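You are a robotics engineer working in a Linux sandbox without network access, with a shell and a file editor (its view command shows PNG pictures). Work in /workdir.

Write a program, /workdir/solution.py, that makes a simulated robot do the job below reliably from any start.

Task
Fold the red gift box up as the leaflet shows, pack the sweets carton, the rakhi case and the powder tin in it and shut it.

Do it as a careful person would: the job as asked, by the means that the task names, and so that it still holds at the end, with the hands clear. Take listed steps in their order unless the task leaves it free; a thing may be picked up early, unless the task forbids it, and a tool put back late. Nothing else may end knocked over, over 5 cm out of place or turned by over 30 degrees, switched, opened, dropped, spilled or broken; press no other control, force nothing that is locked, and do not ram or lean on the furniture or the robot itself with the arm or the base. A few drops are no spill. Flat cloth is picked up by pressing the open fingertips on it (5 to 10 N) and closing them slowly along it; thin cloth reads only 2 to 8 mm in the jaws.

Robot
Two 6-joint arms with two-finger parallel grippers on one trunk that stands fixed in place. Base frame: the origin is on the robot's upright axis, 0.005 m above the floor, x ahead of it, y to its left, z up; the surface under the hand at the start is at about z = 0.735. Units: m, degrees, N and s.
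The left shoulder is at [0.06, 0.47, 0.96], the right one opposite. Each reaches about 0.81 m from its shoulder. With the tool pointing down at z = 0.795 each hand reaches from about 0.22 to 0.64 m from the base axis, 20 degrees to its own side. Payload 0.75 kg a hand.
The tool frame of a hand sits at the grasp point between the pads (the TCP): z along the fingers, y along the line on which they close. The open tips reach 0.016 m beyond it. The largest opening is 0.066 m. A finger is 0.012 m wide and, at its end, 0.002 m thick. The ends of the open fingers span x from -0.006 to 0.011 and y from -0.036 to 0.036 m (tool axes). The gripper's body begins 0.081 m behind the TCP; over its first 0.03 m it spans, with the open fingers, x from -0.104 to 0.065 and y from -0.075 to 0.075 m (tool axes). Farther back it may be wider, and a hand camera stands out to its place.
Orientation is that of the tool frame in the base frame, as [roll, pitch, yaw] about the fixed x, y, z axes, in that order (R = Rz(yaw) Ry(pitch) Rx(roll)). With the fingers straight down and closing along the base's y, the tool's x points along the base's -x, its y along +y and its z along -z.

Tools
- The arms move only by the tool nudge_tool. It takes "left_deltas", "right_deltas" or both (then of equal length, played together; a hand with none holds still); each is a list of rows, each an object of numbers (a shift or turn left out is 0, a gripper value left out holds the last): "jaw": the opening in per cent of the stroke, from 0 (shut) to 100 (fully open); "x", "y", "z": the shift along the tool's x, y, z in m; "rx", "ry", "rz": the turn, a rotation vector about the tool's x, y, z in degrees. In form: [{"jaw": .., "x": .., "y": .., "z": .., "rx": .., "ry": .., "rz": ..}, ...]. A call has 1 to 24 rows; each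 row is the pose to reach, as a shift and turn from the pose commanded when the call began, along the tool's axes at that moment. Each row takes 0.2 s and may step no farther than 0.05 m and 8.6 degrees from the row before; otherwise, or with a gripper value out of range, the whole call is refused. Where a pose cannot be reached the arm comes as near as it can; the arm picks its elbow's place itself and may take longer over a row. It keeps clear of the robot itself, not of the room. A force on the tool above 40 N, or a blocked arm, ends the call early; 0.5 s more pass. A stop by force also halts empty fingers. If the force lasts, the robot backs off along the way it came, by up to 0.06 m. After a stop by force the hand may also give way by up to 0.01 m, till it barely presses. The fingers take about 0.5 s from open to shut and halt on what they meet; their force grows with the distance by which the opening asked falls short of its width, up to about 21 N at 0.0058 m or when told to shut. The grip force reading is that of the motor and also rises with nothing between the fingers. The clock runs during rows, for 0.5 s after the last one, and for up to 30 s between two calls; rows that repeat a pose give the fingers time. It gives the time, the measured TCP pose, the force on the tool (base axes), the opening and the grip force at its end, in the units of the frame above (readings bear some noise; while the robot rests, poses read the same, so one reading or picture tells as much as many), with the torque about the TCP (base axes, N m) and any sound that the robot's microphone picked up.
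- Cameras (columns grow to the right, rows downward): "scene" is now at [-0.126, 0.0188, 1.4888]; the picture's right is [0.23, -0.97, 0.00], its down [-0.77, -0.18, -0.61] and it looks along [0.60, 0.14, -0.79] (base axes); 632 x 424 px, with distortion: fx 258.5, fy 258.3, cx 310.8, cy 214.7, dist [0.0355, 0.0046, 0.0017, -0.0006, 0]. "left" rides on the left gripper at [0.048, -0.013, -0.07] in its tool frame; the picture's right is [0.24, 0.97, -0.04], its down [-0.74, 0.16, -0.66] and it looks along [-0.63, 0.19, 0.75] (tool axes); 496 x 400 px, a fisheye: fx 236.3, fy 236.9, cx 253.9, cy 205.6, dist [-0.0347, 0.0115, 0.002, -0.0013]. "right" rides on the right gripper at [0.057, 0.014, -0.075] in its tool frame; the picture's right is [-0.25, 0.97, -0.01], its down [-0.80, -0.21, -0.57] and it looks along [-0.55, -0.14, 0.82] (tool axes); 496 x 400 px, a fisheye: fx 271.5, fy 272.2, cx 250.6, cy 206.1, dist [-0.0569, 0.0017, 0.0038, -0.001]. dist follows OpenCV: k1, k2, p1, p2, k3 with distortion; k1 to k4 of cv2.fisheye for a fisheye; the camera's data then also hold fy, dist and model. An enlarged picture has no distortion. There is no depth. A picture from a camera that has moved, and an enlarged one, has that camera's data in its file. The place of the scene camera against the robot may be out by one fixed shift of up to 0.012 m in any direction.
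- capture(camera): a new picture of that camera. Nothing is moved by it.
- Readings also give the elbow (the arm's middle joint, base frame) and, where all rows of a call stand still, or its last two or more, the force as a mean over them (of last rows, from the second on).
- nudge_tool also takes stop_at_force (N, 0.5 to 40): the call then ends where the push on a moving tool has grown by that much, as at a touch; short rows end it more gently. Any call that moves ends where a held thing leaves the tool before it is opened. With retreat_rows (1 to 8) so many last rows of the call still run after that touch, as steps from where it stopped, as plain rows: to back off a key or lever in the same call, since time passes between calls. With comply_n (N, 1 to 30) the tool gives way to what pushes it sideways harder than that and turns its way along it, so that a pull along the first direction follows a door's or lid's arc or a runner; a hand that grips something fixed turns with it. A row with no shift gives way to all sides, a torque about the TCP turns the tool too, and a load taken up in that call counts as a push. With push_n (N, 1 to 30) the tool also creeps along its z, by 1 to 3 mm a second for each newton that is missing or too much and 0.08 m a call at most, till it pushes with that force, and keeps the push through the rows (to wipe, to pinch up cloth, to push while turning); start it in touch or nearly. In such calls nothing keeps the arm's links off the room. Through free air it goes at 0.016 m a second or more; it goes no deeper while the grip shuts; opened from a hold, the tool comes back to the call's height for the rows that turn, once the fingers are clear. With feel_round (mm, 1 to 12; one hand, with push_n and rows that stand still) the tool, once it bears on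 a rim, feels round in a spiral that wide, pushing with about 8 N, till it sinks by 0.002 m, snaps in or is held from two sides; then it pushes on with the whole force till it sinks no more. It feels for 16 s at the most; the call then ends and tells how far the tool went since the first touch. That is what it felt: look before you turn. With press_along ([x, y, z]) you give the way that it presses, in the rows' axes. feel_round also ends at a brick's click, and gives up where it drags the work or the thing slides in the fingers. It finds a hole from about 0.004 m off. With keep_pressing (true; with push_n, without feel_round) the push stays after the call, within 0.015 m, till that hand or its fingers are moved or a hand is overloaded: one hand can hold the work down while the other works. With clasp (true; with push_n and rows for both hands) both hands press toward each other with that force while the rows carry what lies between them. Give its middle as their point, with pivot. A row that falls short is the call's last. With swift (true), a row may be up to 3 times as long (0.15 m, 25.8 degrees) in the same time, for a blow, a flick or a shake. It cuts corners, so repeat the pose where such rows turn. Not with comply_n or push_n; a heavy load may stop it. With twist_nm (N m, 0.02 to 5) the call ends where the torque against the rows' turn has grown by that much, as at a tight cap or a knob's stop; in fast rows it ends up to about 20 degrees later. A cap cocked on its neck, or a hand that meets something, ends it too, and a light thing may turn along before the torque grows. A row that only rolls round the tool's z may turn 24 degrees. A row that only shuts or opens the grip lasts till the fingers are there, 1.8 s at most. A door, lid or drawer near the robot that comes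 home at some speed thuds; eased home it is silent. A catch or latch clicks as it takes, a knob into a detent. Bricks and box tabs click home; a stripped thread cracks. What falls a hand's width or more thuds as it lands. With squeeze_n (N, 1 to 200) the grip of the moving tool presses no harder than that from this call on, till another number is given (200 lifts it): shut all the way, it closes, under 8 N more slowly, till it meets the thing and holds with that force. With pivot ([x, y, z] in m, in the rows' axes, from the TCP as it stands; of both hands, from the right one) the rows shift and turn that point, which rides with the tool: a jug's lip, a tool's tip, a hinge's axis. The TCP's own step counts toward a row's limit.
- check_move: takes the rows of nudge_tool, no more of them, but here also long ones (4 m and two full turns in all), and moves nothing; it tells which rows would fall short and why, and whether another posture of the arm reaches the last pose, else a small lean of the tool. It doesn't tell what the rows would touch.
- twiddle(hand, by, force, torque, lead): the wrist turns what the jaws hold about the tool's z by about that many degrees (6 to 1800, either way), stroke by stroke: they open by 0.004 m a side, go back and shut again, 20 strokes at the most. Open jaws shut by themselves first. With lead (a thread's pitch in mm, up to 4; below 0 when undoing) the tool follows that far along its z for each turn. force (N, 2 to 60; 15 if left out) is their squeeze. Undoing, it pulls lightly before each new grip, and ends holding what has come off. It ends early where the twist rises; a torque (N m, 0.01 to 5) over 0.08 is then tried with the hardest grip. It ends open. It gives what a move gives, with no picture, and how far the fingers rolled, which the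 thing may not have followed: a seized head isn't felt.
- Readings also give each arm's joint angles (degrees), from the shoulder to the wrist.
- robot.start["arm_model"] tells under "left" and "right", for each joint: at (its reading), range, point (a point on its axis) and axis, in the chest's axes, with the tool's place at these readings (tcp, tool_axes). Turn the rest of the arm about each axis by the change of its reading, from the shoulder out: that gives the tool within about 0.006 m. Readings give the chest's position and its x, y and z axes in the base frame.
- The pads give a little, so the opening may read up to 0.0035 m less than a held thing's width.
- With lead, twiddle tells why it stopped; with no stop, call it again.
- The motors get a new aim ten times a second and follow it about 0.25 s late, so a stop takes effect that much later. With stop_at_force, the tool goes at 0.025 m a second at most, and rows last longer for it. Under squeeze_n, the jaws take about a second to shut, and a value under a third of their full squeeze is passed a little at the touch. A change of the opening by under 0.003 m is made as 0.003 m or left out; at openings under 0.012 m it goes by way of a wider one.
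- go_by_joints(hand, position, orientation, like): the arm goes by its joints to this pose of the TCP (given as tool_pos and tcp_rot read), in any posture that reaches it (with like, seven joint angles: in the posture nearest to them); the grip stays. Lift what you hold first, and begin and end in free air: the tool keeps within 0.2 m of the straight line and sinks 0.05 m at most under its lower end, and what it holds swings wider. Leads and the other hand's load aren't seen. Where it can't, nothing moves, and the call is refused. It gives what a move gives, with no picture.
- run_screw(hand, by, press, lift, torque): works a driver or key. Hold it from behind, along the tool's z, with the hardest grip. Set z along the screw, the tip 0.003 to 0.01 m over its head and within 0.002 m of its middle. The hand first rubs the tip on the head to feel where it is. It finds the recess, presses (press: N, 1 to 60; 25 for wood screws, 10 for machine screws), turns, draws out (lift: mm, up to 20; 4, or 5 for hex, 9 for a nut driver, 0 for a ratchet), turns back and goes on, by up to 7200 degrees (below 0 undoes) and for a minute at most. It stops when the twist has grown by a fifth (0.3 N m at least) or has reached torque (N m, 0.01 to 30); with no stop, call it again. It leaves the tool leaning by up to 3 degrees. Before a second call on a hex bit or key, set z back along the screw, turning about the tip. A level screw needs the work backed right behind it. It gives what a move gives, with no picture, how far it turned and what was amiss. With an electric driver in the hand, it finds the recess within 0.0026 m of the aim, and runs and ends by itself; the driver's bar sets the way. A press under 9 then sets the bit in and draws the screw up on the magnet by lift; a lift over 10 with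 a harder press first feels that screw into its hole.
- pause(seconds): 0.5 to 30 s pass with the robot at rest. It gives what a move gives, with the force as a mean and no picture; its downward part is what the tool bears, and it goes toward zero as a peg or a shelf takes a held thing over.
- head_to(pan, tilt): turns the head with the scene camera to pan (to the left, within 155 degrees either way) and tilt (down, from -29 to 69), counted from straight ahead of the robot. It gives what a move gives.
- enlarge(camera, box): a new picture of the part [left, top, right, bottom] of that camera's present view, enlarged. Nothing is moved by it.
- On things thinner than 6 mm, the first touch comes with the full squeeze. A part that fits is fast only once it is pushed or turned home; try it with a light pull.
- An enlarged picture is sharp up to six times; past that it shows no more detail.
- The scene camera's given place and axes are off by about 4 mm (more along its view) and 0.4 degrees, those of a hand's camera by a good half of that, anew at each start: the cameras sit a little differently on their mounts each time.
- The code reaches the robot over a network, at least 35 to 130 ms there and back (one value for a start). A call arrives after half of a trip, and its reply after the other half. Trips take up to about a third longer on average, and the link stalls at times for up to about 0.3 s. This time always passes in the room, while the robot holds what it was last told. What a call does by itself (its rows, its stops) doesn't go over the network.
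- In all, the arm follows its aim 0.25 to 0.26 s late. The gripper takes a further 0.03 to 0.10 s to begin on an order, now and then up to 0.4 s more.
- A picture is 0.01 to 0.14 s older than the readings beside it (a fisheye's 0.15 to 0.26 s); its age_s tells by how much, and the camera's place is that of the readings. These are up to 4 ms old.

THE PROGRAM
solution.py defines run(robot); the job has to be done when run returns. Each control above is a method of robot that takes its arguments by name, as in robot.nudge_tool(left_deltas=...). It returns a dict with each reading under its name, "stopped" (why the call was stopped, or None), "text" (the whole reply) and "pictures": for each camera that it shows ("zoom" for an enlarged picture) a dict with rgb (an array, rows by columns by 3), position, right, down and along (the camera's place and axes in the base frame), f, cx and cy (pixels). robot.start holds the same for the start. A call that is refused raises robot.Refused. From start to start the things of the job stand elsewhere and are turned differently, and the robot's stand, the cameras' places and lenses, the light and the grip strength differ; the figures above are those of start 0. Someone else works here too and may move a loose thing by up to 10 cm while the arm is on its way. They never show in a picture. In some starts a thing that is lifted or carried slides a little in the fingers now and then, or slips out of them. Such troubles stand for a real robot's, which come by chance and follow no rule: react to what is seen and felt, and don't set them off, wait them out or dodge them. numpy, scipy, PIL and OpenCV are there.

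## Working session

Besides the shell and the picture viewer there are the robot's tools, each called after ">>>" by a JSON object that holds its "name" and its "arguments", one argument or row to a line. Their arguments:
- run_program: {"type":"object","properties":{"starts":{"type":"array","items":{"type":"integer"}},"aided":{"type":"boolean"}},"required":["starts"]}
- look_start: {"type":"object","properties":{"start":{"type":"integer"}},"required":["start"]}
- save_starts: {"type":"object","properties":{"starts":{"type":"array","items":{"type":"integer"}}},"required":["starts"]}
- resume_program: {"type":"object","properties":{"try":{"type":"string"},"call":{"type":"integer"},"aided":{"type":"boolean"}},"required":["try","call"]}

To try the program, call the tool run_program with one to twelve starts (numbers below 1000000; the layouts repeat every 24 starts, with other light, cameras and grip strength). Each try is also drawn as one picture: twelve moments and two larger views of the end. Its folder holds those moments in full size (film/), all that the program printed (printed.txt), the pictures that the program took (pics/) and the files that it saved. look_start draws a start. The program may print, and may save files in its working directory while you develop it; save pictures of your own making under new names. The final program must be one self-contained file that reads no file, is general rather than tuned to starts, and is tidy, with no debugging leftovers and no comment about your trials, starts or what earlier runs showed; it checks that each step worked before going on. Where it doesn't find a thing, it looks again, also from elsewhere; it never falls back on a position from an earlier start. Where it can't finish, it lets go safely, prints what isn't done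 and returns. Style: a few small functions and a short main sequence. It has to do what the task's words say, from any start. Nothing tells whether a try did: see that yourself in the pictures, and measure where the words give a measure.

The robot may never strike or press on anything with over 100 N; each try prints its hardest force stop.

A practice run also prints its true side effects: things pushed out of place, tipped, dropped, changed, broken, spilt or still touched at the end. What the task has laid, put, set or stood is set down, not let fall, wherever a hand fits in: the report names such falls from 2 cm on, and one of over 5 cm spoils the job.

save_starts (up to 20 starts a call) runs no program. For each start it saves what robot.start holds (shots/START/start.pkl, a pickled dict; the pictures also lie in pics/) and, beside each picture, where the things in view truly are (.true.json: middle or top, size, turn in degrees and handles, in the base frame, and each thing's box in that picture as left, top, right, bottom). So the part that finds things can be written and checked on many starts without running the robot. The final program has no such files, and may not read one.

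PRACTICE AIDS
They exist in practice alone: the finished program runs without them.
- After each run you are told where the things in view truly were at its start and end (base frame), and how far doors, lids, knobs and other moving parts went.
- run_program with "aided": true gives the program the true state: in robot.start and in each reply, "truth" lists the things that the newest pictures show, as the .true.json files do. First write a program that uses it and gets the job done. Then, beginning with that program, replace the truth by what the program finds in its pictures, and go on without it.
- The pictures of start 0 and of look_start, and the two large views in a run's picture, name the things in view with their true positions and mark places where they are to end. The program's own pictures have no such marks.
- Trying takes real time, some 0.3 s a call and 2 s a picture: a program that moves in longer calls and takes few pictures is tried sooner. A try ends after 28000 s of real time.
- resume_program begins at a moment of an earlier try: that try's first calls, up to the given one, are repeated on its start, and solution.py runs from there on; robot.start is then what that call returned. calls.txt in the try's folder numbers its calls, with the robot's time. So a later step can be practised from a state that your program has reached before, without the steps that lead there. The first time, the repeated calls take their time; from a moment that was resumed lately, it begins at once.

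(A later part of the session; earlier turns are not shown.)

```bash
cd /workdir && ./rs - 99 3 && cat dev/e1.py && cat src/h_main.py src/f_fold.py
```

```text
RESUME,LASTSTEP,TRIES=None,99,3
_let,_grip,_slide,_wait=let_go,Rig.grip,slide,Rig.wait
def let_go(rig):
    import sys
    e=sys.exc_info()
    if e[1]:
        log('MISHAP',e[1],[f.name for f in traceback.extract_tb(e[2])][1:]);MIS.extend([1]*(not any(w in str(traceback.extract_tb(e[2])) for w in('rock_side','move_gift'))));save(rig,'mishap')
        if len(MIS)>=TRIES: tr(rig,'end','scene','');raise StopIteration
    _let(rig)
MIS=[]
def grip2(rig,h,w,*a):
    r=_grip(rig,h,w,*a);c=traceback.extract_stack()[-2].name
    if w==0 or c in('latch','lock_front'): log(' grip',c,h[0],w,fing(rig,h))
    if c in('latch','lock_front'): tr(rig,'',h,'front','rim','inner')
    return r
def gifts(rig): return ' '.join('%s%s%.0f/%s'%(t['name'][0],apply(inv(rig.belief.box),1000*np.array(t['centre'])).round().astype(int),wrap(t['yaw']-rig.belief.x[5]),t.get('tilt')) for t in rig.robot.last.get('truth',[]) if t['name'] in GIFTS)
_fa=find_again
def find_again(rig,n):
    try: _fa(rig,n)
    finally: log('  found',rig.robot.n,n[0],apply(inv(rig.belief.box),rig.blocks[n].frame[:3,3]).round(),'true',gifts(rig))
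def slide(rig,g,*a): log(' slide',g[:2,3],'%.0f'%bearing(g[:3,0]));_slide(rig,g,*a)
def wait2(rig,t): _wait(rig,t);log(' wait',fing(rig));tr(rig,'peak','scene',*[n for n,c in zip(CREASES,np.diag(rig.belief.cov)[FOLDS]) if c>30])
Rig.grip,Rig.wait=grip2,wait2
TRACE={'tuck':('back','lid','flap','far wing','near wing')}
_send=Rig.send
def send2(rig,h,*a,**k):
    _send(rig,h,*a,**k);st=[f for f in traceback.extract_stack() if f.name not in('send2','send0','move','follow','travel','withdraw')][-1]
    if st.name in TRACE: log(' .',h[0],fing(rig,h));tr(rig,'','scene',*TRACE[st.name]);save(rig)
Rig.send=send2
def run(robot):
    rig=load(robot,'/workdir/runs/%s/state%d.pkl'%RESUME[:2]) if RESUME else Rig(Spy(robot))
    with suppress(StopIteration):
        for k,(w,step,creases) in list(enumerate(STEPS))[RESUME[2] if RESUME else 0:LASTSTEP+1]:
            if c:=attempt(rig,step,creases): print('stopped',w,c);return
            save(rig,'next step %d'%(k+1))
        let_go(rig);tr(rig,'end','scene','')

# ---------------------------------------------------------------- the job

LID_DOUBTS = [sweep("back", "lid", flap=0) + sweep("back", "lid", flap=60), "flap", *WING_GRIPS]
STEPS = [("find the box and the gifts", survey, []),
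         ("raise the sides", raise_sides, []),
         ("bring the box between the hands", bring_in_left, []),
         ("turn the front ears in", lambda rig: turn_ears(rig, "front", ON_INNER_WALL), ["far front ear", "near front ear"]),
         ("raise and lock the front wall", lock_front, [sweep("front", "inner", rim=8) + [TRAY]]),
         ("turn the back ears in", lambda rig: turn_ears(rig, "back", ON_RIM), ["far back ear", "near back ear"]),
         ("raise the back wall and crease the lid", crease_lid, LID_DOUBTS),
         ("pack the gifts", pack, []),
         ("shut the lid", shut, LID_DOUBTS)]


def take_stock(rig, doubts):
    """See from the head, and then from a hand as well, where the box is and how its creases stand."""
    rig.belief.expect("pitch", 0, 0.01)
    for name, angle in rig.belief.angles.items():
        rig.belief.expect(name, angle, 0.1 + abs(angle) / 20)
    rig.look(doubts=doubts[:1], shift=10)
    rig.travel("right", lookout(rig, "right", (0, -50, rig.clear_height() - rig.belief.x[2] + 40), 0, 0, -45), jaw=66, rest=2)
    rig.look("right", doubts=doubts)
    rig.park("right")


def attempt(rig, step, doubts):
    """Do a step; after a mishap let go, take stock and try again. Returns the last complaint, if any."""
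    complaint = None
    for _ in range(7):
        try:
            if complaint and rig.table is not None:
                take_stock(rig, doubts)
            return step(rig)
        except (Failed, rig.robot.Refused) as mishap:
            complaint = str(mishap)
            let_go(rig)
    return complaint


def run(robot):
    rig = Rig(robot)
    for k, (_, step, doubts) in enumerate(STEPS):
        if complaint := attempt(rig, step, doubts):
            print(f"Stopped because {complaint}. Not done:", "; ".join(what for what, _, _ in STEPS[k:]))
            return
    let_go(rig)
    print("The box is folded, packed and shut.")

# ---------------------------------------------------------------- folding

WALL = 52


def rocking(name, y, inset, tilt, opening=66, height=0):
    """Jaws astride a side, with the inner fingertip on the floor, some way in from the crease."""
    return pose(Y * y) @ SIDES[name] @ astride((0, -inset, CARD / 2 + height), opening, tilt)


def stroking(name, angle):
    if angle > STEEP:
        return Need("right", 50, [[rocking(name, y, 26, 40 * t, 66 - 50 * t) for t in np.linspace(0, 1, 5)] for y in (0, -40, 40)], 600)
    return Need("right", 50, [[rocking(name, y, 3, tilt, 50) for tilt in np.linspace(0, most, 5)]
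                              for most, y in product((43, 36, 29), (0, -48, 48))], 1200)


def rock_side(rig, name, angle, way):
    """Pin the floor with one fingertip and rock the hand about it, so that the other finger takes a side up by its edge.

    A low side is squeezed so that its edge doesn't slip; a steep one is pushed on past upright."""
    extent, most, steep = WALL * np.cos(np.radians(angle)), min(lean_of(way[-1]), 36 + angle), angle > STEEP
    inset = min(35, 59 - extent) if steep else max(3, 7 - angle / 4)
    at, wide, down = partial(rocking, name, way[0][1, 3], inset), inset + extent + 7, -(22 if steep else 16) * Z
    rig.belief.expect(name, 86 if steep else 0.85 * angle + most / 2, 10)
    follow(rig, "right", at(-1.9, wide, 45 + angle / 2), at(-1.9, wide, 12), jaw=wide)
    follow(rig, "right", at(-1.9, wide, 5), step=5)
    rig.settle("right")
    follow(rig, "right", at(-1.9, wide), step=3, push=down)
    try:
        if steep:
            follow(rig, "right", at(24, inset + 19), at(most, 0.55 * inset), step=3, push=down, jaw=[inset + 19, 0.55 * inset], squeeze=9)
        else:
            path = [at(tilt, wide - 7 - tilt / 8) for tilt in np.r_[-1.9, -1.9:-0.1:10j, 2:14:5j, 17:most:7j]]
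            follow(rig, "right", *path, step=4, push=down, jaw=wide - 16, squeeze=4.5)
        rig.wait(DWELL if steep else 4)
    finally:
        rig.grip("right", rig.opening("right") + 4, 9)
        tilt = min(lean_of(rig.aimed("right")), 35)
        follow(rig, "right", at(tilt, wide), step=4, push=down, jaw=[wide], squeeze=9)
        follow(rig, "right", at(tilt, wide, 25))


def raise_sides(rig):
    def angle():
        return max(0, rig.belief.angles[name])

    for name in sorted(SIDES, key=lambda side: choose(rig, stroking(side, 0), [rig.belief.box])[0]):
        make_room(rig, stroking(name, angle()))
        for _ in range(16):
            approach(rig, "right", raised(best_way(rig, stroking(name, angle()))[0], 45 + angle() / 2), 66, [name])
            if angle() > 82:
                break
            try:
                if not make_room(rig, stroking(name, angle())):
                    rock_side(rig, name, angle(), best_way(rig, stroking(name, angle())))
            except Failed:
                let_go(rig)
        require(angle() > 76, f"the {name} doesn't stay up")


def ear_grips(name):
    side, end = np.sign(PANELS[name][1][2, :2])
    return [pose((122 * side, 118 * end, CARD / 2), np.c_[side * Y, -Z, -side * X] @ rot(Y * lean * side * end)) for lean in (20, 0)]


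def ear_needs(rig, end):
    return {name: bending(name, ear_grips(name), rig.belief.angles, {name: 145}) for name in (f"far {end} ear", f"near {end} ear")}


def turn_ears(rig, end, hold):
    """Turn the two ears at one end in, to a little under a right angle, while the left hand holds the box."""
    needs = ear_needs(rig, end)
    make_room(rig, hold._replace(ways=hold.ways[:3]), *needs.values())
    rig.park("right")
    press(rig, hold, 14, [raised(T, height) for need in needs.values() for T in best_way(rig, need) for height in (0, 55)])
    for name in needs:
        side = PANELS[name][0]
        for peak in 143, 152, 160:
            if rig.belief.angles[name] < 74:
                bend(rig, name, ear_grips(name), {name: peak, side: 90}, {name: 85, side: rig.belief.angles[side]})
        require(74 <= rig.belief.angles[name], f"the {name} doesn't stay in")
    rig.park("left")


def front_point(front, slope, radius, below=0, x=-50):
    """A point of the inner wall, which has some slope, when the front wall is raised by an angle."""
    return np.array([x, 74.5, CARD / 2]) + rot(X * front) @ Y * 57 + rot(X * slope) @ [0, radius, -below]


def holding_inner_wall(front, slope):
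    return astride(front_point(front, slope, 29), 0, slope - 90)


def rolled(angle):
    return about(91 * X, Y * angle)


ROLL = 28
ON_INNER_WALL = Need("left", 0, [[pose((x, 168, CARD), attitude(azimuth, lean, roll))]
                                 for x, lean, azimuth, roll in product((0, -65, 65), (30, 18, 40), (-75, -100, -50), (0, 90, 45))])
TAKING_INNER_WALL = Need("left", 56, [[rolled(ROLL) @ astride((-50, 160, 3), 0, -58), holding_inner_wall(0, slope),
                                       holding_inner_wall(72, slope - 11)] for slope in (73, 65, 57)], 6000)
ON_FLOOR = Need("right", 66, [[astride((x, -105, CARD), 66)] for x in (-35, -15)])


def lifting(rig):
    return Need("right", 36, [[rolled(angle) @ side_grip(rig, "near side", -20) for angle in (0, ROLL)]])


def bring_in_left(rig):
    """Bring the box to where both hands can work on its front, and calibrate the left arm there."""
    make_room(rig, TAKING_INNER_WALL, ON_FLOOR, lifting(rig), *ear_needs(rig, "front").values())
    rig.park("right")
    calibrate(rig, "left")


def take_inner_wall(rig):
    """The right hand lifts the box by its near side, so that the left one can pinch the inner wall and set the box down by it."""
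    belief, grip = rig.belief, best_way(rig, lifting(rig))[0]
    approach(rig, "right", raised(grip, 55), 36)
    follow(rig, "right", grip, step=15)
    rig.grip("right", 0)
    follow(rig, "right", *[rolled(angle) @ grip for angle in np.linspace(0, ROLL, 5)], step=10)
    try:
        beneath = best_way(rig, TAKING_INNER_WALL)[0]
        rig.travel("left", belief.box @ pose(60 * Y) @ beneath, jaw=56)
        follow(rig, "left", beneath, step=15)
        follow(rig, "left", rolled(ROLL) @ astride((-50, 157, 12), 0, -58), step=5, jaw=[22])
        require(rig.grip("left", 0, 14) > 0.4, "the left hand missed the inner wall")
    except Failed:
        follow(rig, "left", pose((0, 60, 30)) @ inv(belief.box) @ rig.aimed("left"), jaw=50)
        follow(rig, "right", rolled(ROLL / 2) @ grip, grip, step=10)
        raise
    rig.grip("right", 30)
    rig.withdraw("right", 50)
    follow(rig, "left", rolled(ROLL / 2) @ holding_inner_wall(0, 45), holding_inner_wall(0, 50), step=8)
    for name, angle in ("front", 2), ("rim", 2), ("inner", 45):
        belief.expect(name, angle, 2)
    rig.look(shift=10)


def raise_front(rig):
    """Carry the front wall up by the inner wall, so that it stays part way up."""
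    if rig.belief.angles["front"] < 24:
        make_room(rig, TAKING_INNER_WALL, ON_FLOOR, lifting(rig))
        take_inner_wall(rig)
        press(rig, ON_FLOOR, 20)
        grip = astride(((inv(rig.belief.box) @ rig.aimed("left"))[0, 3], 160.4, CARD / 2), 0, -90)
        slope = 90 - lean_of(choose(rig, TAKING_INNER_WALL, [rig.belief.box])[1][1])
        follow(rig, "left", folded({"inner": slope})["inner"] @ grip, step=5, rest=12)
        rig.belief.expect("inner", slope - 3, 5)
        crease(rig, "left", "inner", grip, {"front": 72, "rim": 0, "inner": slope - 83}, {"front": 40, "rim": 0, "inner": slope - 58})
        rig.look("left", doubts=["front"])
    require(rig.belief.angles["front"] >= 24, "the front wall doesn't stay up")


def curling(front, slope, radius):
    """Pose and opening with the upper fingertip behind the inner wall and the lower one a little outside the front wall."""
    point = front_point(front, slope, radius, 1, -62)
    opening = max(10, (80 + max(0, point[2] - 48) / 2.5 - point[1]) / np.cos(np.radians(40)))
    return astride(point, opening, -40), opening


def on_rim(x, lean, pitch=0):
    """Shut fingers that lie aslant on the front wall's rim, with the box pitched up on its front edge."""
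    return astride([x, 60.25, -4.5] + rot(-X * pitch) @ Z * 53.5, 0, -lean)


CURL = (21, 21, 52), (28, 28, 40), (50, 70, 39), (66, 98, 39), (78, 128, 37), (83, 155, 34), (85, 178, 31), (86, 195, 29), (86, 215, 28)
CLAMPING = Need("right", 44, [[astride((62, 47, z), 44) for z in (95, 44, 25, 14, 4)]])
ON_CREST = Need("left", 0, slewed([raised(on_rim(-62, 48), 2)], (12, 24)), force=30)
ON_RIM = Need("left", 0, slewed([on_rim(-20, 52)], (0, 12, -12)) + slewed([on_rim(-45, 52)], (0, 12, 24)), force=15)
TRAY = {name: 89.7 for name in ("front", "rim", "inner", *SIDES, "far front ear", "near front ear")}


def roll_inner_wall(rig):
    """While the right hand pins the floor, the left one pushes the front wall up and the inner wall over the ears, and holds it there."""
    belief = rig.belief
    bent = belief.angles["rim"] + belief.angles["inner"]
    curl, openings = zip(*[curling(front, max(slope, front + bent), radius) for front, slope, radius in CURL])
    rolling = Need("left", 50, slewed(curl, (12, 24)))
    make_room(rig, rolling, ON_FLOOR, CLAMPING, ON_CREST)
    if not norm(rig.push["right"]):
        press(rig, ON_FLOOR, 20)
    curl = best_way(rig, rolling, best_way(rig, CLAMPING, curl[-1:]))
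    approach(rig, "left", raised(curl[0], 10), 30)
    follow(rig, "left", *curl, jaw=openings, step=7)
    require(rig.lag("left") < 20, "the inner wall doesn't roll over")
    for name, angle, spread in ("front", 87, 5), ("rim", 12, 5), ("inner", 108, 15):
        belief.expect(name, angle, spread)


def pinch_inner_wall(rig):
    """The right hand takes the rolled wall over from the left one and pinches it against the ears."""
    belief, clamp = rig.belief, best_way(rig, CLAMPING)
    approach(rig, "right", clamp[0], CLAMPING.opening)
    aside = front_point(belief.angles["front"], 0, 0)[1] - 74.5
    above, touching, *depths = [pose(aside * Y) @ T for T in clamp]
    follow(rig, "right", above)
    rig.settle("right", 1.5)
    follow(rig, "right", touching, step=8)
    require(rig.lag("right") < 8, "the inner wall is caught on the ears")
    follow(rig, "right", depths[0], step=6)
    if not rig.parked("left"):
        holding = inv(belief.box) @ rig.aimed("left")
        follow(rig, "left", pose((0, 8, 18)) @ holding, pose((0, 50, 60)) @ holding, jaw=rig.opening("left") + 6)
    for lower in depths[1:]:
        if rig.grip("right", 0) < 7:
            break
        rig.grip("right", rig.opening("right") + 5)
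        follow(rig, "right", lower, step=4)
    require(3 < rig.grip("right", 0) < 9, "the inner wall doesn't go down")
    belief.x[:3] = apply(belief.box, (aside - 3) * Y)
    for name, angle in TRAY.items():
        belief.expect(name, angle, 1)


def latch(rig):
    """With the rolled wall pinched and pressed down, ease the pinch until the tabs spring into their slots."""
    crest = press(rig, ON_CREST, 10)
    for force, opening in product((26, 30, 20, 33), (7, 7.5, 6.5)):
        follow(rig, "left", crest, step=4, push=-force * Z, rest=3)
        rig.grip("right", opening)
        if rig.heard.count("click") > 1:
            return
        rig.grip("right", 0)
    require("click" in rig.heard, "the inner wall's tabs don't click home")


def lock_front(rig):
    """Push the front wall up, roll the inner wall over the ears and click its tabs home."""
    if rig.belief.angles["front"] < 80:
        raise_front(rig)
        roll_inner_wall(rig)
        rig.heard = ""
    if "click" not in rig.heard:
        pinch_inner_wall(rig)
        latch(rig)
        rig.park("left")
        rig.grip("right", 26)
        rig.withdraw("right", 90)
        rig.look("right", doubts=["front"])
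    require(rig.belief.angles["front"] >= 80, "the front wall sprang open")


FLAP_GRIP = pose((0, -293, CARD / 2), attitude(90, 90, -90))
PITCH = 18
LID_PEAK = {"back": 90, "lid": 30, "flap": 0}
TAKING_FLAP = Need("right", 50, [[pose((0, -290, 85), attitude(90, 55, -90)), folded({"back": 50, "lid": 17})["flap"] @ FLAP_GRIP,
                                  folded(LID_PEAK)["flap"] @ FLAP_GRIP]])
WING_GRIPS = {name: [pose((122 * s, -234, CARD / 2), attitude(90 + s * lean, 90, 90)) for lean in (20, 10)]
              for name, s in (("far wing", 1), ("near wing", -1))}
WINGS = [bending(name, grips, {"back": 37, "lid": 16, name: 0}, {name: 153}) for name, grips in WING_GRIPS.items()]


def raise_back(rig):
    """The left hand tips the tray on its front edge, so that the right one can pinch the flap and raise the back wall by it."""
    def pitch(*angles):
        for angle in angles:
            shift = (on_rim(0, 0, angle) - on_rim(0, 0))[:3, 3]
            follow(rig, "left", pose(shift) @ rim, step=3, push=rot(-X * (max(angle, 3) - 3)) @ Z * -15)

    belief = rig.belief
    if belief.angles["back"] < 24:
        make_room(rig, ON_RIM, TAKING_FLAP, *WINGS)
        rig.travel("right", belief.box @ pose((0, -80, 45)) @ best_way(rig, TAKING_FLAP)[0], jaw=50)
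        rim = press(rig, ON_RIM, 15)
        pitch(PITCH / 3, PITCH * 2 / 3, PITCH)
        for name, angle in ("pitch", PITCH - 2), ("back", -3), ("lid", -1), ("flap", -1), ("far wing", 0), ("near wing", 0):
            belief.expect(name, angle + belief.angles.get(name, 0), 3)
        rig.look("right")
        R = attitude(90, 55, -90)
        end = apply(inv(belief.box) @ belief.frames["flap"], (0, -313.3, CARD / 2))
        belief.expect("pitch", 0, 0.01)
        require(end[2] > 45, "the tray didn't tip")
        follow(rig, "right", pose(end - 25 * R[:, 2], R), pose(end + 20 * R[:, 2], R), step=15)
        rig.grip("right", 0, 12)
        for name, angle in ("back", 25), ("lid", 8), ("flap", 5):
            belief.expect(name, angle, 3)
        follow(rig, "right", folded(belief.angles)["flap"] @ FLAP_GRIP, step=12)
        pitch(PITCH / 2, 0)
        crease(rig, "right", "flap", FLAP_GRIP, LID_PEAK, {"back": 42, "lid": 17, "flap": 0})
        rig.look("right", doubts=["back"])
    require(belief.angles["back"] >= 24, "the back wall doesn't stay up")


def crease_lid(rig):
    """Fold the lid's wings and its flap in."""
    belief = rig.belief
    raise_back(rig)
    for name, enough in [("far wing", 85), ("near wing", 85), ("flap", 56)]:
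        for more in 0, 6, 12:
            if belief.angles[name] < enough:
                if not norm(rig.push["left"]):
                    make_room(rig, ON_RIM, *WINGS)
                    press(rig, ON_RIM, 15)
                lid = {key: belief.angles[key] for key in ("back", "lid")}
                if name == "flap":
                    bend(rig, name, [pose((20, -298, CARD / 2), attitude(90, 90, 90))],
                         {key: angle - 4 for key, angle in lid.items()} | {name: 108 + more}, lid | {name: 63})
                else:
                    bend(rig, name, WING_GRIPS[name], {name: 153 + more}, lid | {name: 90})
        require(belief.angles[name] >= enough - 6, f"the {name} doesn't stay in")
    rig.park("left")


def tucking(back, lid, flap, x=50):
    """Open jaws that span the lid's corner, one fingertip on the flap and the other finger on the lid."""
    point = apply(folded({"back": back, "lid": lid, "flap": flap})["flap"], (x, -296, 0))
    return astride(point, -58, min(50, 180 - back - lid - np.degrees(np.arcsin(27 * np.sin(np.radians(flap)) / 58))))


def on_lid(lid, tilt):
    return astride(apply(folded({"back": 90, "lid": lid})["lid"], (50, -212, 0)), 58, tilt)


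LID_DOWN = 176.5
TIP_ON_RIM = Need("left", 0, [[pose((-76, 71, 53.5), attitude(azimuth, 36, 90))] for azimuth in (-60, -45)])
SHUTTING = Need("right", 58, [[tucking(37, 16, 60), tucking(72, 32, 65), tucking(89, 60, 100), tucking(89, 78, 106), on_lid(90, 0)]])


def tuck(rig):
    """Carry the lid over by its corner, so that the wings slip in; bend the flap in behind the front wall; push the lid down."""
    def now():
        return [rig.belief.angles[name] for name in ("back", "lid", "flap")]

    make_room(rig, TIP_ON_RIM, SHUTTING)
    way = best_way(rig, SHUTTING._replace(ways=[[tucking(*now()), *SHUTTING.ways[0]]]), TIP_ON_RIM.ways[0])
    approach(rig, "right", way[0] @ pose(-70 * Z), 58, ["flap"])
    require(now()[2] > 45, "the flap has opened")
    rim = press(rig, TIP_ON_RIM, 12, way)
    back, lid, flap = now()
    stages = [(back, lid, flap), (54, 24, flap + 5), (72, 32, flap + 5), (82, 37, flap + 5), (89, 42, 75), (90, 48, 88),
              (90, 54, 100), (89, 60, 110), (88, 65, 114), (88, 71, 114), (87, 76, 113), (89, 78, 106)]
    path = [tucking(*stage) for stage in stages if sum(stage[:2]) >= back + lid]
    follow(rig, "right", path[0] @ pose(-40 * Z))
    follow(rig, "right", *path, on_lid(78, 15), step=8)
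    for name in "back", "lid", "flap", "far back ear", "near back ear":
        rig.belief.expect(name, 89, 2 if "ear" in name else 6)
    follow(rig, "left", raised(rim, 7), pose((-30, 60, 47)) @ rim)
    follow(rig, "right", on_lid(90, 0), step=5, rest=3)
    rig.withdraw("right", 90)
    rig.park("left")


def shut(rig):
    """Shut the lid, and see that it stays down with nothing sticking out."""
    belief = rig.belief
    if belief.angles["back"] < 60:
        crease_lid(rig)
    if belief.angles["back"] + belief.angles["lid"] <= LID_DOWN:
        tuck(rig)
    rig.look("right", doubts=[sweep("back", "lid", flap=60), "lid"])
    require(belief.angles["back"] + belief.angles["lid"] > LID_DOWN, "the lid doesn't stay down")
    views = [rig.overview(), rig.view("right")]
    for name in "flap", *WING_GRIPS:
        outside = with_angles(belief.x, likeliest(belief.x, sweep(name)[:20], views)[0])
        require(evidence(outside, views) < evidence(belief.x, views) + 30, f"the {name} is outside the box")
```

>>> {"name": "run_program", "arguments": {
  "starts": [5,9,7,1],
  "aided": true
}}

```text
start 5: the program ran to its end; ended at 263 s after 156 calls; force stops 0; side effects: none; picture: runs/081_start5/film.png
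truly, at the start (base frame, m): red gift box middle [0.456, -0.101, 0.742], turned -160.0 degrees; sweets carton middle [0.316, 0.284, 0.759], turned 86.0 degrees; red gift box inside top [0.457, -0.102, 0.743], turned -160.0 degrees; rakhi case middle [0.424, 0.262, 0.758], turned 84.0 degrees; powder tin middle [0.492, 0.232, 0.759], turned 166.0 degrees; red gift box right front ear middle [0.312, -0.046, 0.742], turned to -0.0 degrees (shut 90.0, open 0.0); red gift box front wall middle [0.421, -0.006, 0.742], turned to -0.0 degrees (shut 90.0, open 0.0); small project board middle [0.418, 0.271, 0.745], turned 81.0 degrees; red gift box wall top middle [0.412, 0.02, 0.742], turned to -0.0 degrees (shut 90.0, open 0.0); red gift box right side middle [0.346, -0.141, 0.742], turned to -0.0 degrees (shut 90.0, open 0.0); red gift box inner wall middle [0.402, 0.047, 0.742], turned to -0.0 degrees (shut 90.0, open 0.0); red gift box right back ear middle [0.381, -0.235, 0.742], turned to 0.0 degrees (shut 90.0, open 0.0); red gift box left front ear middle [0.531, 0.035, 0.742], turned to -0.0 degrees (shut 90.0, open 0.0); red gift box back wall middle [0.491, -0.195, 0.742], turned to -0.0 degrees (shut 90.0, open 0.0); red gift box left side middle [0.566, -0.06, 0.742], turned to -0.0 degrees (shut 90.0, open 0.0); red gift box left back ear middle [0.6, -0.154, 0.742], turned to 0.0 degrees (shut 90.0, open 0.0)
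truly, at the end (base frame, m): red gift box middle [0.444, -0.099, 0.742], turned -155.0 degrees; sweets carton middle [0.316, 0.284, 0.759], turned 86.0 degrees; red gift box inside top [0.445, -0.101, 0.743], turned -155.0 degrees; rakhi case middle [0.424, 0.262, 0.758], turned 84.0 degrees; powder tin middle [0.492, 0.232, 0.759], turned 166.0 degrees; red gift box right back ear middle [0.383, -0.239, 0.751], turned to 0.0 degrees (shut 90.0, open 0.0); red gift box right side middle [0.34, -0.148, 0.752], turned to 21.0 degrees (shut 90.0, open 0.0); red gift box back wall middle [0.487, -0.191, 0.742], turned to -0.0 degrees (shut 90.0, open 0.0); red gift box right lid wing middle [0.433, -0.327, 0.742], turned to 0.4 degrees (shut 90.0, open 0.0); red gift box right front ear middle [0.297, -0.057, 0.751], turned to -0.0 degrees (shut 90.0, open 0.0); red gift box lid middle [0.529, -0.278, 0.742], turned to 0.0 degrees (shut 90.0, open 0.0); red gift box front wall middle [0.402, -0.008, 0.742], turned to 0.0 degrees (shut 90.0, open 0.0); red gift box wall top middle [0.39, 0.017, 0.742], turned to -0.0 degrees (shut 90.0, open 0.0); red gift box left back ear middle [0.593, -0.14, 0.742], turned to 0.1 degrees (shut 90.0, open 0.0); red gift box left side middle [0.55, -0.05, 0.742], turned to 0.1 degrees (shut 90.0, open 0.0); red gift box inner wall middle [0.378, 0.043, 0.742], turned to -0.0 degrees (shut 90.0, open 0.0)
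truly, parts that move: red gift box right front ear turns from 90 (shut) to 0 (open) degrees: -0 at the start, -0 to -0 on the way, -0 at the end; red gift box front wall turns from 90 (shut) to 0 (open) degrees: -0 at the start, -0 to 0.1 on the way, 0 at the end; red gift box wall top turns from 90 (shut) to 0 (open) degrees: -0 at the start, -0 to -0 on the way, -0 at the end; red gift box right side turns from 90 (shut) to 0 (open) degrees: -0 at the start, -0 to 84.2 on the way, 21 at the end; red gift box inner wall turns from 90 (shut) to 0 (open) degrees: -0 at the start, -0 to -0 on the way, -0 at the end; red gift box right back ear turns from 90 (shut) to 0 (open) degrees: 0 at the start, 0 to 0 on the way, 0 at the end; red gift box left front ear turns from 90 (shut) to 0 (open) degrees: -0 at the start, -0 to -0 on the way, -0 at the end; red gift box back wall turns from 90 (shut) to 0 (open) degrees: -0 at the start, -0 to 0.1 on the way, -0 at the end

start 9: the program ran to its end; ended at 1172 s after 652 calls; force stops 0; side effects: none; picture: runs/081_start9/film.png
truly, at the start (base frame, m): red gift box middle [0.404, -0.358, 0.746], turned 167.0 degrees; sweets carton middle [0.528, 0.078, 0.764], turned 127.0 degrees; red gift box inside top [0.404, -0.359, 0.747], turned 167.0 degrees; rakhi case middle [0.475, 0.009, 0.763], turned -14.0 degrees; powder tin middle [0.44, -0.053, 0.764], turned -19.0 degrees; small project board middle [0.48, 0.007, 0.75], turned -25.0 degrees; red gift box back wall middle [0.382, -0.456, 0.746], turned to -0.0 degrees (shut 90.0, open 0.0); red gift box left side middle [0.518, -0.383, 0.746], turned to -0.0 degrees (shut 90.0, open 0.0); red gift box left back ear middle [0.496,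 -0.481, 0.746], turned to 0.0 degrees (shut 90.0, open 0.0); red gift box front wall middle [0.426, -0.259, 0.746], turned to -0.0 degrees (shut 90.0, open 0.0); red gift box right side middle [0.289, -0.332, 0.746], turned to -0.0 degrees (shut 90.0, open 0.0); red gift box lid middle [0.361, -0.551, 0.746], turned to 0.0 degrees (shut 90.0, open 0.0); red gift box right back ear middle [0.268, -0.43, 0.746], turned to 0.0 degrees (shut 90.0, open 0.0); red gift box left front ear middle [0.54, -0.284, 0.746], turned to -0.0 degrees (shut 90.0, open 0.0); red gift box wall top middle [0.432, -0.232, 0.746], turned to -0.0 degrees (shut 90.0, open 0.0); red gift box left lid wing middle [0.465, -0.578, 0.746], turned to 0.0 degrees (shut 90.0, open 0.0)
truly, at the end (base frame, m): red gift box middle [0.362, -0.263, 0.746], turned -178.0 degrees; sweets carton middle [0.361, -0.298, 0.756], turned 2.0 degrees; red gift box inside top [0.362, -0.264, 0.747], turned -178.0 degrees; rakhi case middle [0.327, -0.234, 0.755], turned 3.0 degrees; powder tin middle [0.397, -0.235, 0.757], turned 74.0 degrees; red gift box right back ear middle [0.302, -0.338, 0.772], turned to 89.5 degrees (shut 90.0, open 0.0); red gift box back wall middle [0.365, -0.339, 0.772], turned to 87.7 degrees (shut 90.0, open 0.0); red gift box left back ear middle [0.428, -0.333, 0.771], turned to 89.5 degrees (shut 90.0, open 0.0); red gift box right lid wing middle [0.274, -0.269, 0.778], turned to 88.3 degrees (shut 90.0, open 0.0); red gift box lid middle [0.362, -0.269, 0.798], turned to 92.0 degrees (shut 90.0, open 0.0); red gift box right side middle [0.271, -0.267, 0.772], turned to 89.6 degrees (shut 90.0, open 0.0)
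truly, parts that move: red gift box back wall turns from 90 (shut) to 0 (open) degrees: -0 at the start, -2.6 to 87.7 on the way, 87.7 at the end; red gift box left side turns from 90 (shut) to 0 (open) degrees: -0 at the start, -0 to 148.4 on the way, 90.6 at the end; red gift box left back ear turns from 90 (shut) to 0 (open) degrees: 0 at the start, -26.3 to 142.3 on the way, 89.5 at the end; red gift box front wall turns from 90 (shut) to 0 (open) degrees: -0 at the start, -3.5 to 90.7 on the way, 89.5 at the end; red gift box right side turns from 90 (shut) to 0 (open) degrees: -0 at the start, -0 to 141.7 on the way, 89.6 at the end; red gift box lid turns from 90 (shut) to 0 (open) degrees: 0 at the start, -0.8 to 92 on the way, 92 at the end; red gift box right back ear turns from 90 (shut) to 0 (open) degrees: 0 at the start, -8.1 to 142.6 on the way, 89.5 at the end; red gift box left front ear turns from 90 (shut) to 0 (open) degrees: -0 at the start, -26.3 to 142.7 on the way, 89.6 at the end

start 7: the program ran to its end; ended at 679 s after 386 calls; force stops 0; side effects: gift is still touched; gift front is still touched; gift inner is still touched; gift back is still touched; picture: runs/081_start7/film.png
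truly, at the start (base frame, m): red gift box middle [0.375, -0.298, 0.74], turned -165.0 degrees; sweets carton middle [0.41, 0.031, 0.757], turned -66.0 degrees; red gift box inside top [0.375, -0.299, 0.741], turned -165.0 degrees; rakhi case middle [0.503, -0.005, 0.757], turned 169.0 degrees; powder tin middle [0.579, -0.024, 0.758], turned 164.0 degrees; red gift box right side middle [0.262, -0.329, 0.74], turned to 0.0 degrees (shut 90.0, open 0.0); red gift box back wall middle [0.401, -0.395, 0.74], turned to -0.0 degrees (shut 90.0, open 0.0); red gift box front wall middle [0.348, -0.201, 0.74], turned to -0.0 degrees (shut 90.0, open 0.0); red gift box right back ear middle [0.288, -0.425, 0.74], turned to 0.0 degrees (shut 90.0, open 0.0); red gift box right front ear middle [0.235, -0.231, 0.74], turned to -0.0 degrees (shut 90.0, open 0.0); red gift box wall top middle [0.341, -0.173, 0.74], turned to -0.0 degrees (shut 90.0, open 0.0); red gift box left side middle [0.488, -0.267, 0.74], turned to -0.0 degrees (shut 90.0, open 0.0); red gift box inner wall middle [0.333, -0.146, 0.74], turned to -0.0 degrees (shut 90.0, open 0.0); red gift box left back ear middle [0.514, -0.364, 0.74], turned to 0.0 degrees (shut 90.0, open 0.0); red gift box left front ear middle [0.461, -0.169, 0.74], turned to -0.0 degrees (shut 90.0, open 0.0); red gift box lid middle [0.427, -0.489, 0.74], turned to 0.0 degrees (shut 90.0, open 0.0)
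truly, at the end (base frame, m): red gift box middle [0.375, -0.263, 0.74], turned 173.0 degrees; sweets carton middle [0.41, 0.031, 0.757], turned -66.0 degrees; red gift box inside top [0.375, -0.264, 0.741], turned 173.0 degrees; rakhi case middle [0.503, -0.005, 0.757], turned 169.0 degrees; powder tin middle [0.579, -0.024, 0.758], turned 164.0 degrees; red gift box right front ear middle [0.32, -0.183, 0.768], turned to 89.4 degrees (shut 90.0, open 0.0); red gift box back wall middle [0.362, -0.363, 0.74], turned to -0.0 degrees (shut 90.0, open 0.0); red gift box wall top middle [0.384, -0.188, 0.795], turned to 8.7 degrees (shut 90.0, open 0.0); red gift box right back ear middle [0.27, -0.351, 0.766], turned to -0.3 degrees (shut 90.0, open 0.0); red gift box front wall middle [0.384, -0.189, 0.766], turned to 88.4 degrees (shut 90.0, open 0.0); red gift box inner wall middle [0.381, -0.211, 0.785], turned to 111.4 degrees (shut 90.0, open 0.0); red gift box right side middle [0.282, -0.252, 0.766], turned to 85.4 degrees (shut 90.0, open 0.0); red gift box left back ear middle [0.456, -0.374, 0.766], turned to -2.0 degrees (shut 90.0, open 0.0); red gift box lid middle [0.35, -0.459, 0.74], turned to 0.0 degrees (shut 90.0, open 0.0); red gift box left front ear middle [0.447, -0.199, 0.768], turned to 89.4 degrees (shut 90.0, open 0.0); red gift box left side middle [0.467, -0.275, 0.766], turned to 85.4 degrees (shut 90.0, open 0.0)
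truly, parts that move: red gift box right side turns from 90 (shut) to 0 (open) degrees: 0 at the start, 0 to 142.8 on the way, 85.4 at the end; red gift box back wall turns from 90 (shut) to 0 (open) degrees: -0 at the start, -0.4 to 1.7 on the way, -0 at the end; red gift box front wall turns from 90 (shut) to 0 (open) degrees: -0 at the start, -2.2 to 90.6 on the way, 88.4 at the end; red gift box right back ear turns from 90 (shut) to 0 (open) degrees: 0 at the start, -10.4 to 0 on the way, -0.3 at the end; red gift box right front ear turns from 90 (shut) to 0 (open) degrees: -0 at the start, -10.5 to 142.4 on the way, 89.4 at the end; red gift box wall top turns from 90 (shut) to 0 (open) degrees: -0 at the start, -4.3 to 14.7 on the way, 8.7 at the end; red gift box left side turns from 90 (shut) to 0 (open) degrees: -0 at the start, -0 to 145.2 on the way, 85.4 at the end; red gift box inner wall turns from 90 (shut) to 0 (open) degrees: -0 at the start, -0.3 to 111.4 on the way, 111.4 at the end

start 1: the program ran to its end; ended at 750 s after 437 calls; force stops 0; side effects: gift is still touched; gift inner is still touched; gift back is still touched; picture: runs/081_start1/film.png
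truly, at the start (base frame, m): red gift box middle [0.356, -0.074, 0.744], turned 150.0 degrees; sweets carton middle [0.368, 0.365, 0.762], turned -173.0 degrees; red gift box inside top [0.355, -0.075, 0.745], turned 150.0 degrees; rakhi case middle [0.362, 0.275, 0.76], turned -155.0 degrees; powder tin middle [0.373, 0.184, 0.761], turned 105.0 degrees; red gift box right side middle [0.255, -0.015, 0.744], turned to 0.0 degrees (shut 90.0, open 0.0); red gift box right front ear middle [0.306, 0.072, 0.744], turned to -0.0 degrees (shut 90.0, open 0.0); red gift box front wall middle [0.407, 0.013, 0.744], turned to -0.0 degrees (shut 90.0, open 0.0); red gift box wall top middle [0.421, 0.037, 0.744], turned to -0.0 degrees (shut 90.0, open 0.0); red gift box right back ear middle [0.205, -0.102, 0.744], turned to 0.0 degrees (shut 90.0, open 0.0); small project board middle [0.366, 0.289, 0.747], turned 6.0 degrees; red gift box inner wall middle [0.435, 0.061, 0.744], turned to -0.0 degrees (shut 90.0, open 0.0); red gift box back wall middle [0.305, -0.161, 0.744], turned to -0.0 degrees (shut 90.0, open 0.0); red gift box left side middle [0.457, -0.133, 0.744], turned to -0.0 degrees (shut 90.0, open 0.0); red gift box left front ear middle [0.508, -0.046, 0.744], turned to -0.0 degrees (shut 90.0, open 0.0); red gift box right lid wing middle [0.162, -0.194, 0.744], turned to 0.0 degrees (shut 90.0, open 0.0)
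truly, at the end (base frame, m): red gift box middle [0.373, -0.213, 0.744], turned 173.0 degrees; sweets carton middle [0.368, 0.365, 0.762], turned -173.0 degrees; red gift box inside top [0.373, -0.214, 0.745], turned 173.0 degrees; rakhi case middle [0.362, 0.275, 0.76], turned -155.0 degrees; powder tin middle [0.373, 0.184, 0.761], turned 105.0 degrees; red gift box back wall middle [0.361, -0.313, 0.744], turned to -0.0 degrees (shut 90.0, open 0.0); red gift box right front ear middle [0.319, -0.133, 0.771], turned to 89.5 degrees (shut 90.0, open 0.0); red gift box right back ear middle [0.269, -0.301, 0.769], turned to -0.9 degrees (shut 90.0, open 0.0); red gift box wall top middle [0.382, -0.139, 0.798], turned to 41.3 degrees (shut 90.0, open 0.0); red gift box inner wall middle [0.379, -0.164, 0.79], turned to 71.6 degrees (shut 90.0, open 0.0); red gift box front wall middle [0.382, -0.138, 0.77], turned to 88.6 degrees (shut 90.0, open 0.0); red gift box right side middle [0.281, -0.202, 0.77], turned to 87.6 degrees (shut 90.0, open 0.0); red gift box left back ear middle [0.452, -0.323, 0.769], turned to 0.1 degrees (shut 90.0, open 0.0); red gift box lid middle [0.349, -0.409, 0.744], turned to 0.0 degrees (shut 90.0, open 0.0); red gift box left side middle [0.464, -0.224, 0.77], turned to 86.9 degrees (shut 90.0, open 0.0); red gift box right lid wing middle [0.241, -0.4, 0.744], turned to 0.4 degrees (shut 90.0, open 0.0)
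truly, parts that move: red gift box right side turns from 90 (shut) to 0 (open) degrees: 0 at the start, 0 to 145 on the way, 87.6 at the end; red gift box right front ear turns from 90 (shut) to 0 (open) degrees: -0 at the start, -15 to 142.2 on the way, 89.5 at the end; red gift box front wall turns from 90 (shut) to 0 (open) degrees: -0 at the start, -2.7 to 93.1 on the way, 88.6 at the end; red gift box wall top turns from 90 (shut) to 0 (open) degrees: -0 at the start, -0.1 to 41.3 on the way, 41.3 at the end; red gift box right back ear turns from 90 (shut) to 0 (open) degrees: 0 at the start, -15 to 0 on the way, -0.9 at the end; red gift box inner wall turns from 90 (shut) to 0 (open) degrees: -0 at the start, -1.8 to 102 on the way, 71.6 at the end; red gift box back wall turns from 90 (shut) to 0 (open) degrees: -0 at the start, -0.6 to 1.8 on the way, -0 at the end; red gift box left side turns from 90 (shut) to 0 (open) degrees: -0 at the start, -0 to 142.8 on the way, 86.9 at the end
```

```bash
cd /workdir && for s in 5 7 1 9; do echo "=== $s"; ./lm 081_start$s 4 200; done
```

```text
=== 5
 look 51 0.86 [460.8 -98.1 20.1] (458, -99, 742, 20, 0) ns 9/12.3
 look 67 0.72 [466.6 -95. 19.8] (464, -96, 742, 20, 0) ns 35/31.6
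 look 82 0.79 [468.7 -93. 19.9] (466, -94, 742, 20, 0) ns 49/46.8
 slide [ 440.4 -141.8] 22
MISHAP the right hand missed the s [make_room, slide, slide, require]
== saved 90 mishap t=151
 look 99 0.92 [471.1 -93.5 19.4] (469, -94, 742, 20, 0) ns 27/23.6
 look 114 0.7 [475.6 -91.5 19.4] (473, -92, 742, 20, 0) ns 36/33.8
 look 128 0.73 [477.2 -89.8 19.6] (475, -90, 742, 20, 0) ns 44/42.2
 slide [ 454.3 -131.4] 15
MISHAP the right arm fell short [make_room, slide, slide, withdraw, move]
== saved 139 mishap t=240
 look 155 0.04 0.92 [447. -98.7 25. ] (444, -99, 742, 25, 0) ns 25/21.0
MISHAP the box was moved [raise_ss, approach, require]
== saved 155 mishap t=262
=== 7
 slide [ 377.5 -257.5] -11
 look 125 0.88 [ 374.5 -257.5 -10.6] (383, -252, 740, -10, 0) fs 21/20.0
 look 141 0.69 [ 372.3 -257.6 -10.6] (381, -252, 740, -10, 0) fs 37/36.8
 look 155 0.79 [ 370.7 -258.1 -10.6] (380, -253, 740, -10, 0) fs 50/49.7
MISHAP stopped in row 17 (right hand) the held thing left the tool [rock_s, follow, move]
== saved 165 mishap t=260
 look 272 0.63 [ 361.5 -254.7 10.1] (369, -250, 741, 11, 0) rim 2/14.7 inner 45/30.0
 look 275 0.66 [ 361.1 -254.6 10.2] (369, -250, 741, 11, 0) rim 2/14.5 inner 45/30.5
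 look 289 0.66 [ 360.5 -254.2 10.4] (369, -250, 740, 11, 0) front 38/37.3 inner 16/15.9
 slide [ 372.7 -256.7] -9
MISHAP stopped in row 5 (left hand) the held thing left the tool [lock_front, roll_inner_wall, follow, move]
== saved 313 mishap t=546
 look 322 0.74 [ 369.2 -281.1 -6. ] (377, -277, 740, -5, 0) front 51/? inner 45/? ns 81/83.2
 slide [ 368.2 -261.2] -9
MISHAP stopped in row 3 (left hand) the held thing left the tool [lock_front, pinch_inner_wall, approach, travel, move]
== saved 350 mishap t=612
 look 367 0.71 [ 361.8 -278.2 -6.4] (370, -274, 740, -6, 0) rim 15/2.1 inner 45/56.9
 look 374 0.71 [ 365.7 -267.4 -7.4] (374, -263, 740, -7, 0) rim 15/2.1 inner 45/56.8
 look 377 0.74 [ 366.2 -267.6 -7.6] (374, -263, 740, -7, 0) inner 46/56.8
 look 384 0.65 [ 366. -267.6 -7.5] (375, -263, 740, -7, 0) rim 9/2.1 inner 50/56.8
MISHAP stopped in row 22 (left hand) the held thing left the tool [lock_front, roll_inner_wall, follow, move]
== saved 385 mishap t=679
=== 1
== saved 32 next step 1 t=45
 look 96 0.93 [362.4 -77. -30.9] (356, -76, 744, -31, 0) fs 7/6.1
MISHAP stopped in row 1 (right hand) the held thing left the tool [rock_s, follow, move]
== saved 107 mishap t=164
 look 360 0.78 [ 395.9 -198.9 -13.8] (388, -197, 744, -14, 0) rim 2/16.3 inner 45/28.1
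 look 374 0.78 [ 394.6 -196.7 -12.7] (387, -195, 744, -12, 0) front 35/34.9 rim 0/5.1 inner 17/9.8
 look 377 0.78 [ 394.4 -196.5 -12.7] (387, -195, 744, -12, 0) rim 0/5.1 inner 17/9.8
 look 382 0.74 [ 394.3 -197.7 -12.5] (387, -197, 744, -12, 0) front 85/91.0 rim 11/21.5 inner 96/75.4 ffe 86/95.9 nfe 84/96.0
MISHAP stopped in row 8 (left hand) the held thing left the tool [lock_front, pinch_inner_wall, follow, move]
== saved 385 mishap t=653
 look 394 0.84 [ 386.9 -210.3 -9.4] (379, -209, 744, -9, 0) front 51/? rim 7/? inner 57/?
MISHAP the inner wall doesnt roll over [lock_front, roll_inner_wall, require]
== saved 410 mishap t=700
 look 419 0.79 [ 380. -214.1 -7.1] (372, -213, 744, -7, 0) front 46/? inner 69/?
 look 422 0.78 [ 380. -214.1 -7.1] (372, -213, 744, -7, 0) rim 4/21.1 inner 73/55.3
 look 426 0.75 [ 380.1 -214.1 -7.1] (372, -213, 744, -7, 0) inner 72/55.3
 look 435 0.66 [ 380.2 -213.8 -7.1] (373, -213, 744, -7, 0) rim 5/21.0 inner 72/55.3
MISHAP the inner wall doesnt roll over [lock_front, roll_inner_wall, require]
== saved 436 mishap t=750
=== 9
== saved 183 next step 2 t=301
 slide [ 346. -317.7] -2
 look 187 0.73 [ 408.9 -332.7 -22.1] (409, -337, 746, -22, 0) ffe 0/-11.2 fbe 0/-11.2
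 look 194 0.6 [ 344.8 -317.5 -2.1] (346, -321, 746, -2, 0) ffe 0/-11.2 fbe 0/-11.2
MISHAP the box was moved [bring_in_left, calibrate, require]
== saved 214 mishap t=366
 look 320 0.69 [ 341.8 -311.7 1.4] (343, -312, 746, 1, 0) fbe 0/-10.8
 look 327 0.67 [ 370.6 -259.4 -8.9] (372, -260, 746, -9, 0) fbe 0/-10.8
 look 330 0.64 [ 370.6 -259.4 -8.9] (372, -260, 746, -9, 0) rim -1/1.1 fbe 0/-10.8
 look 338 0.58 [ 370.7 -259.5 -8.9] (372, -260, 746, -9, 0) fbe 0/-10.8
MISHAP stopped in row 5 (left hand) the held thing left the tool [lock_front, roll_inner_wall, follow, move]
== saved 340 mishap t=615
```

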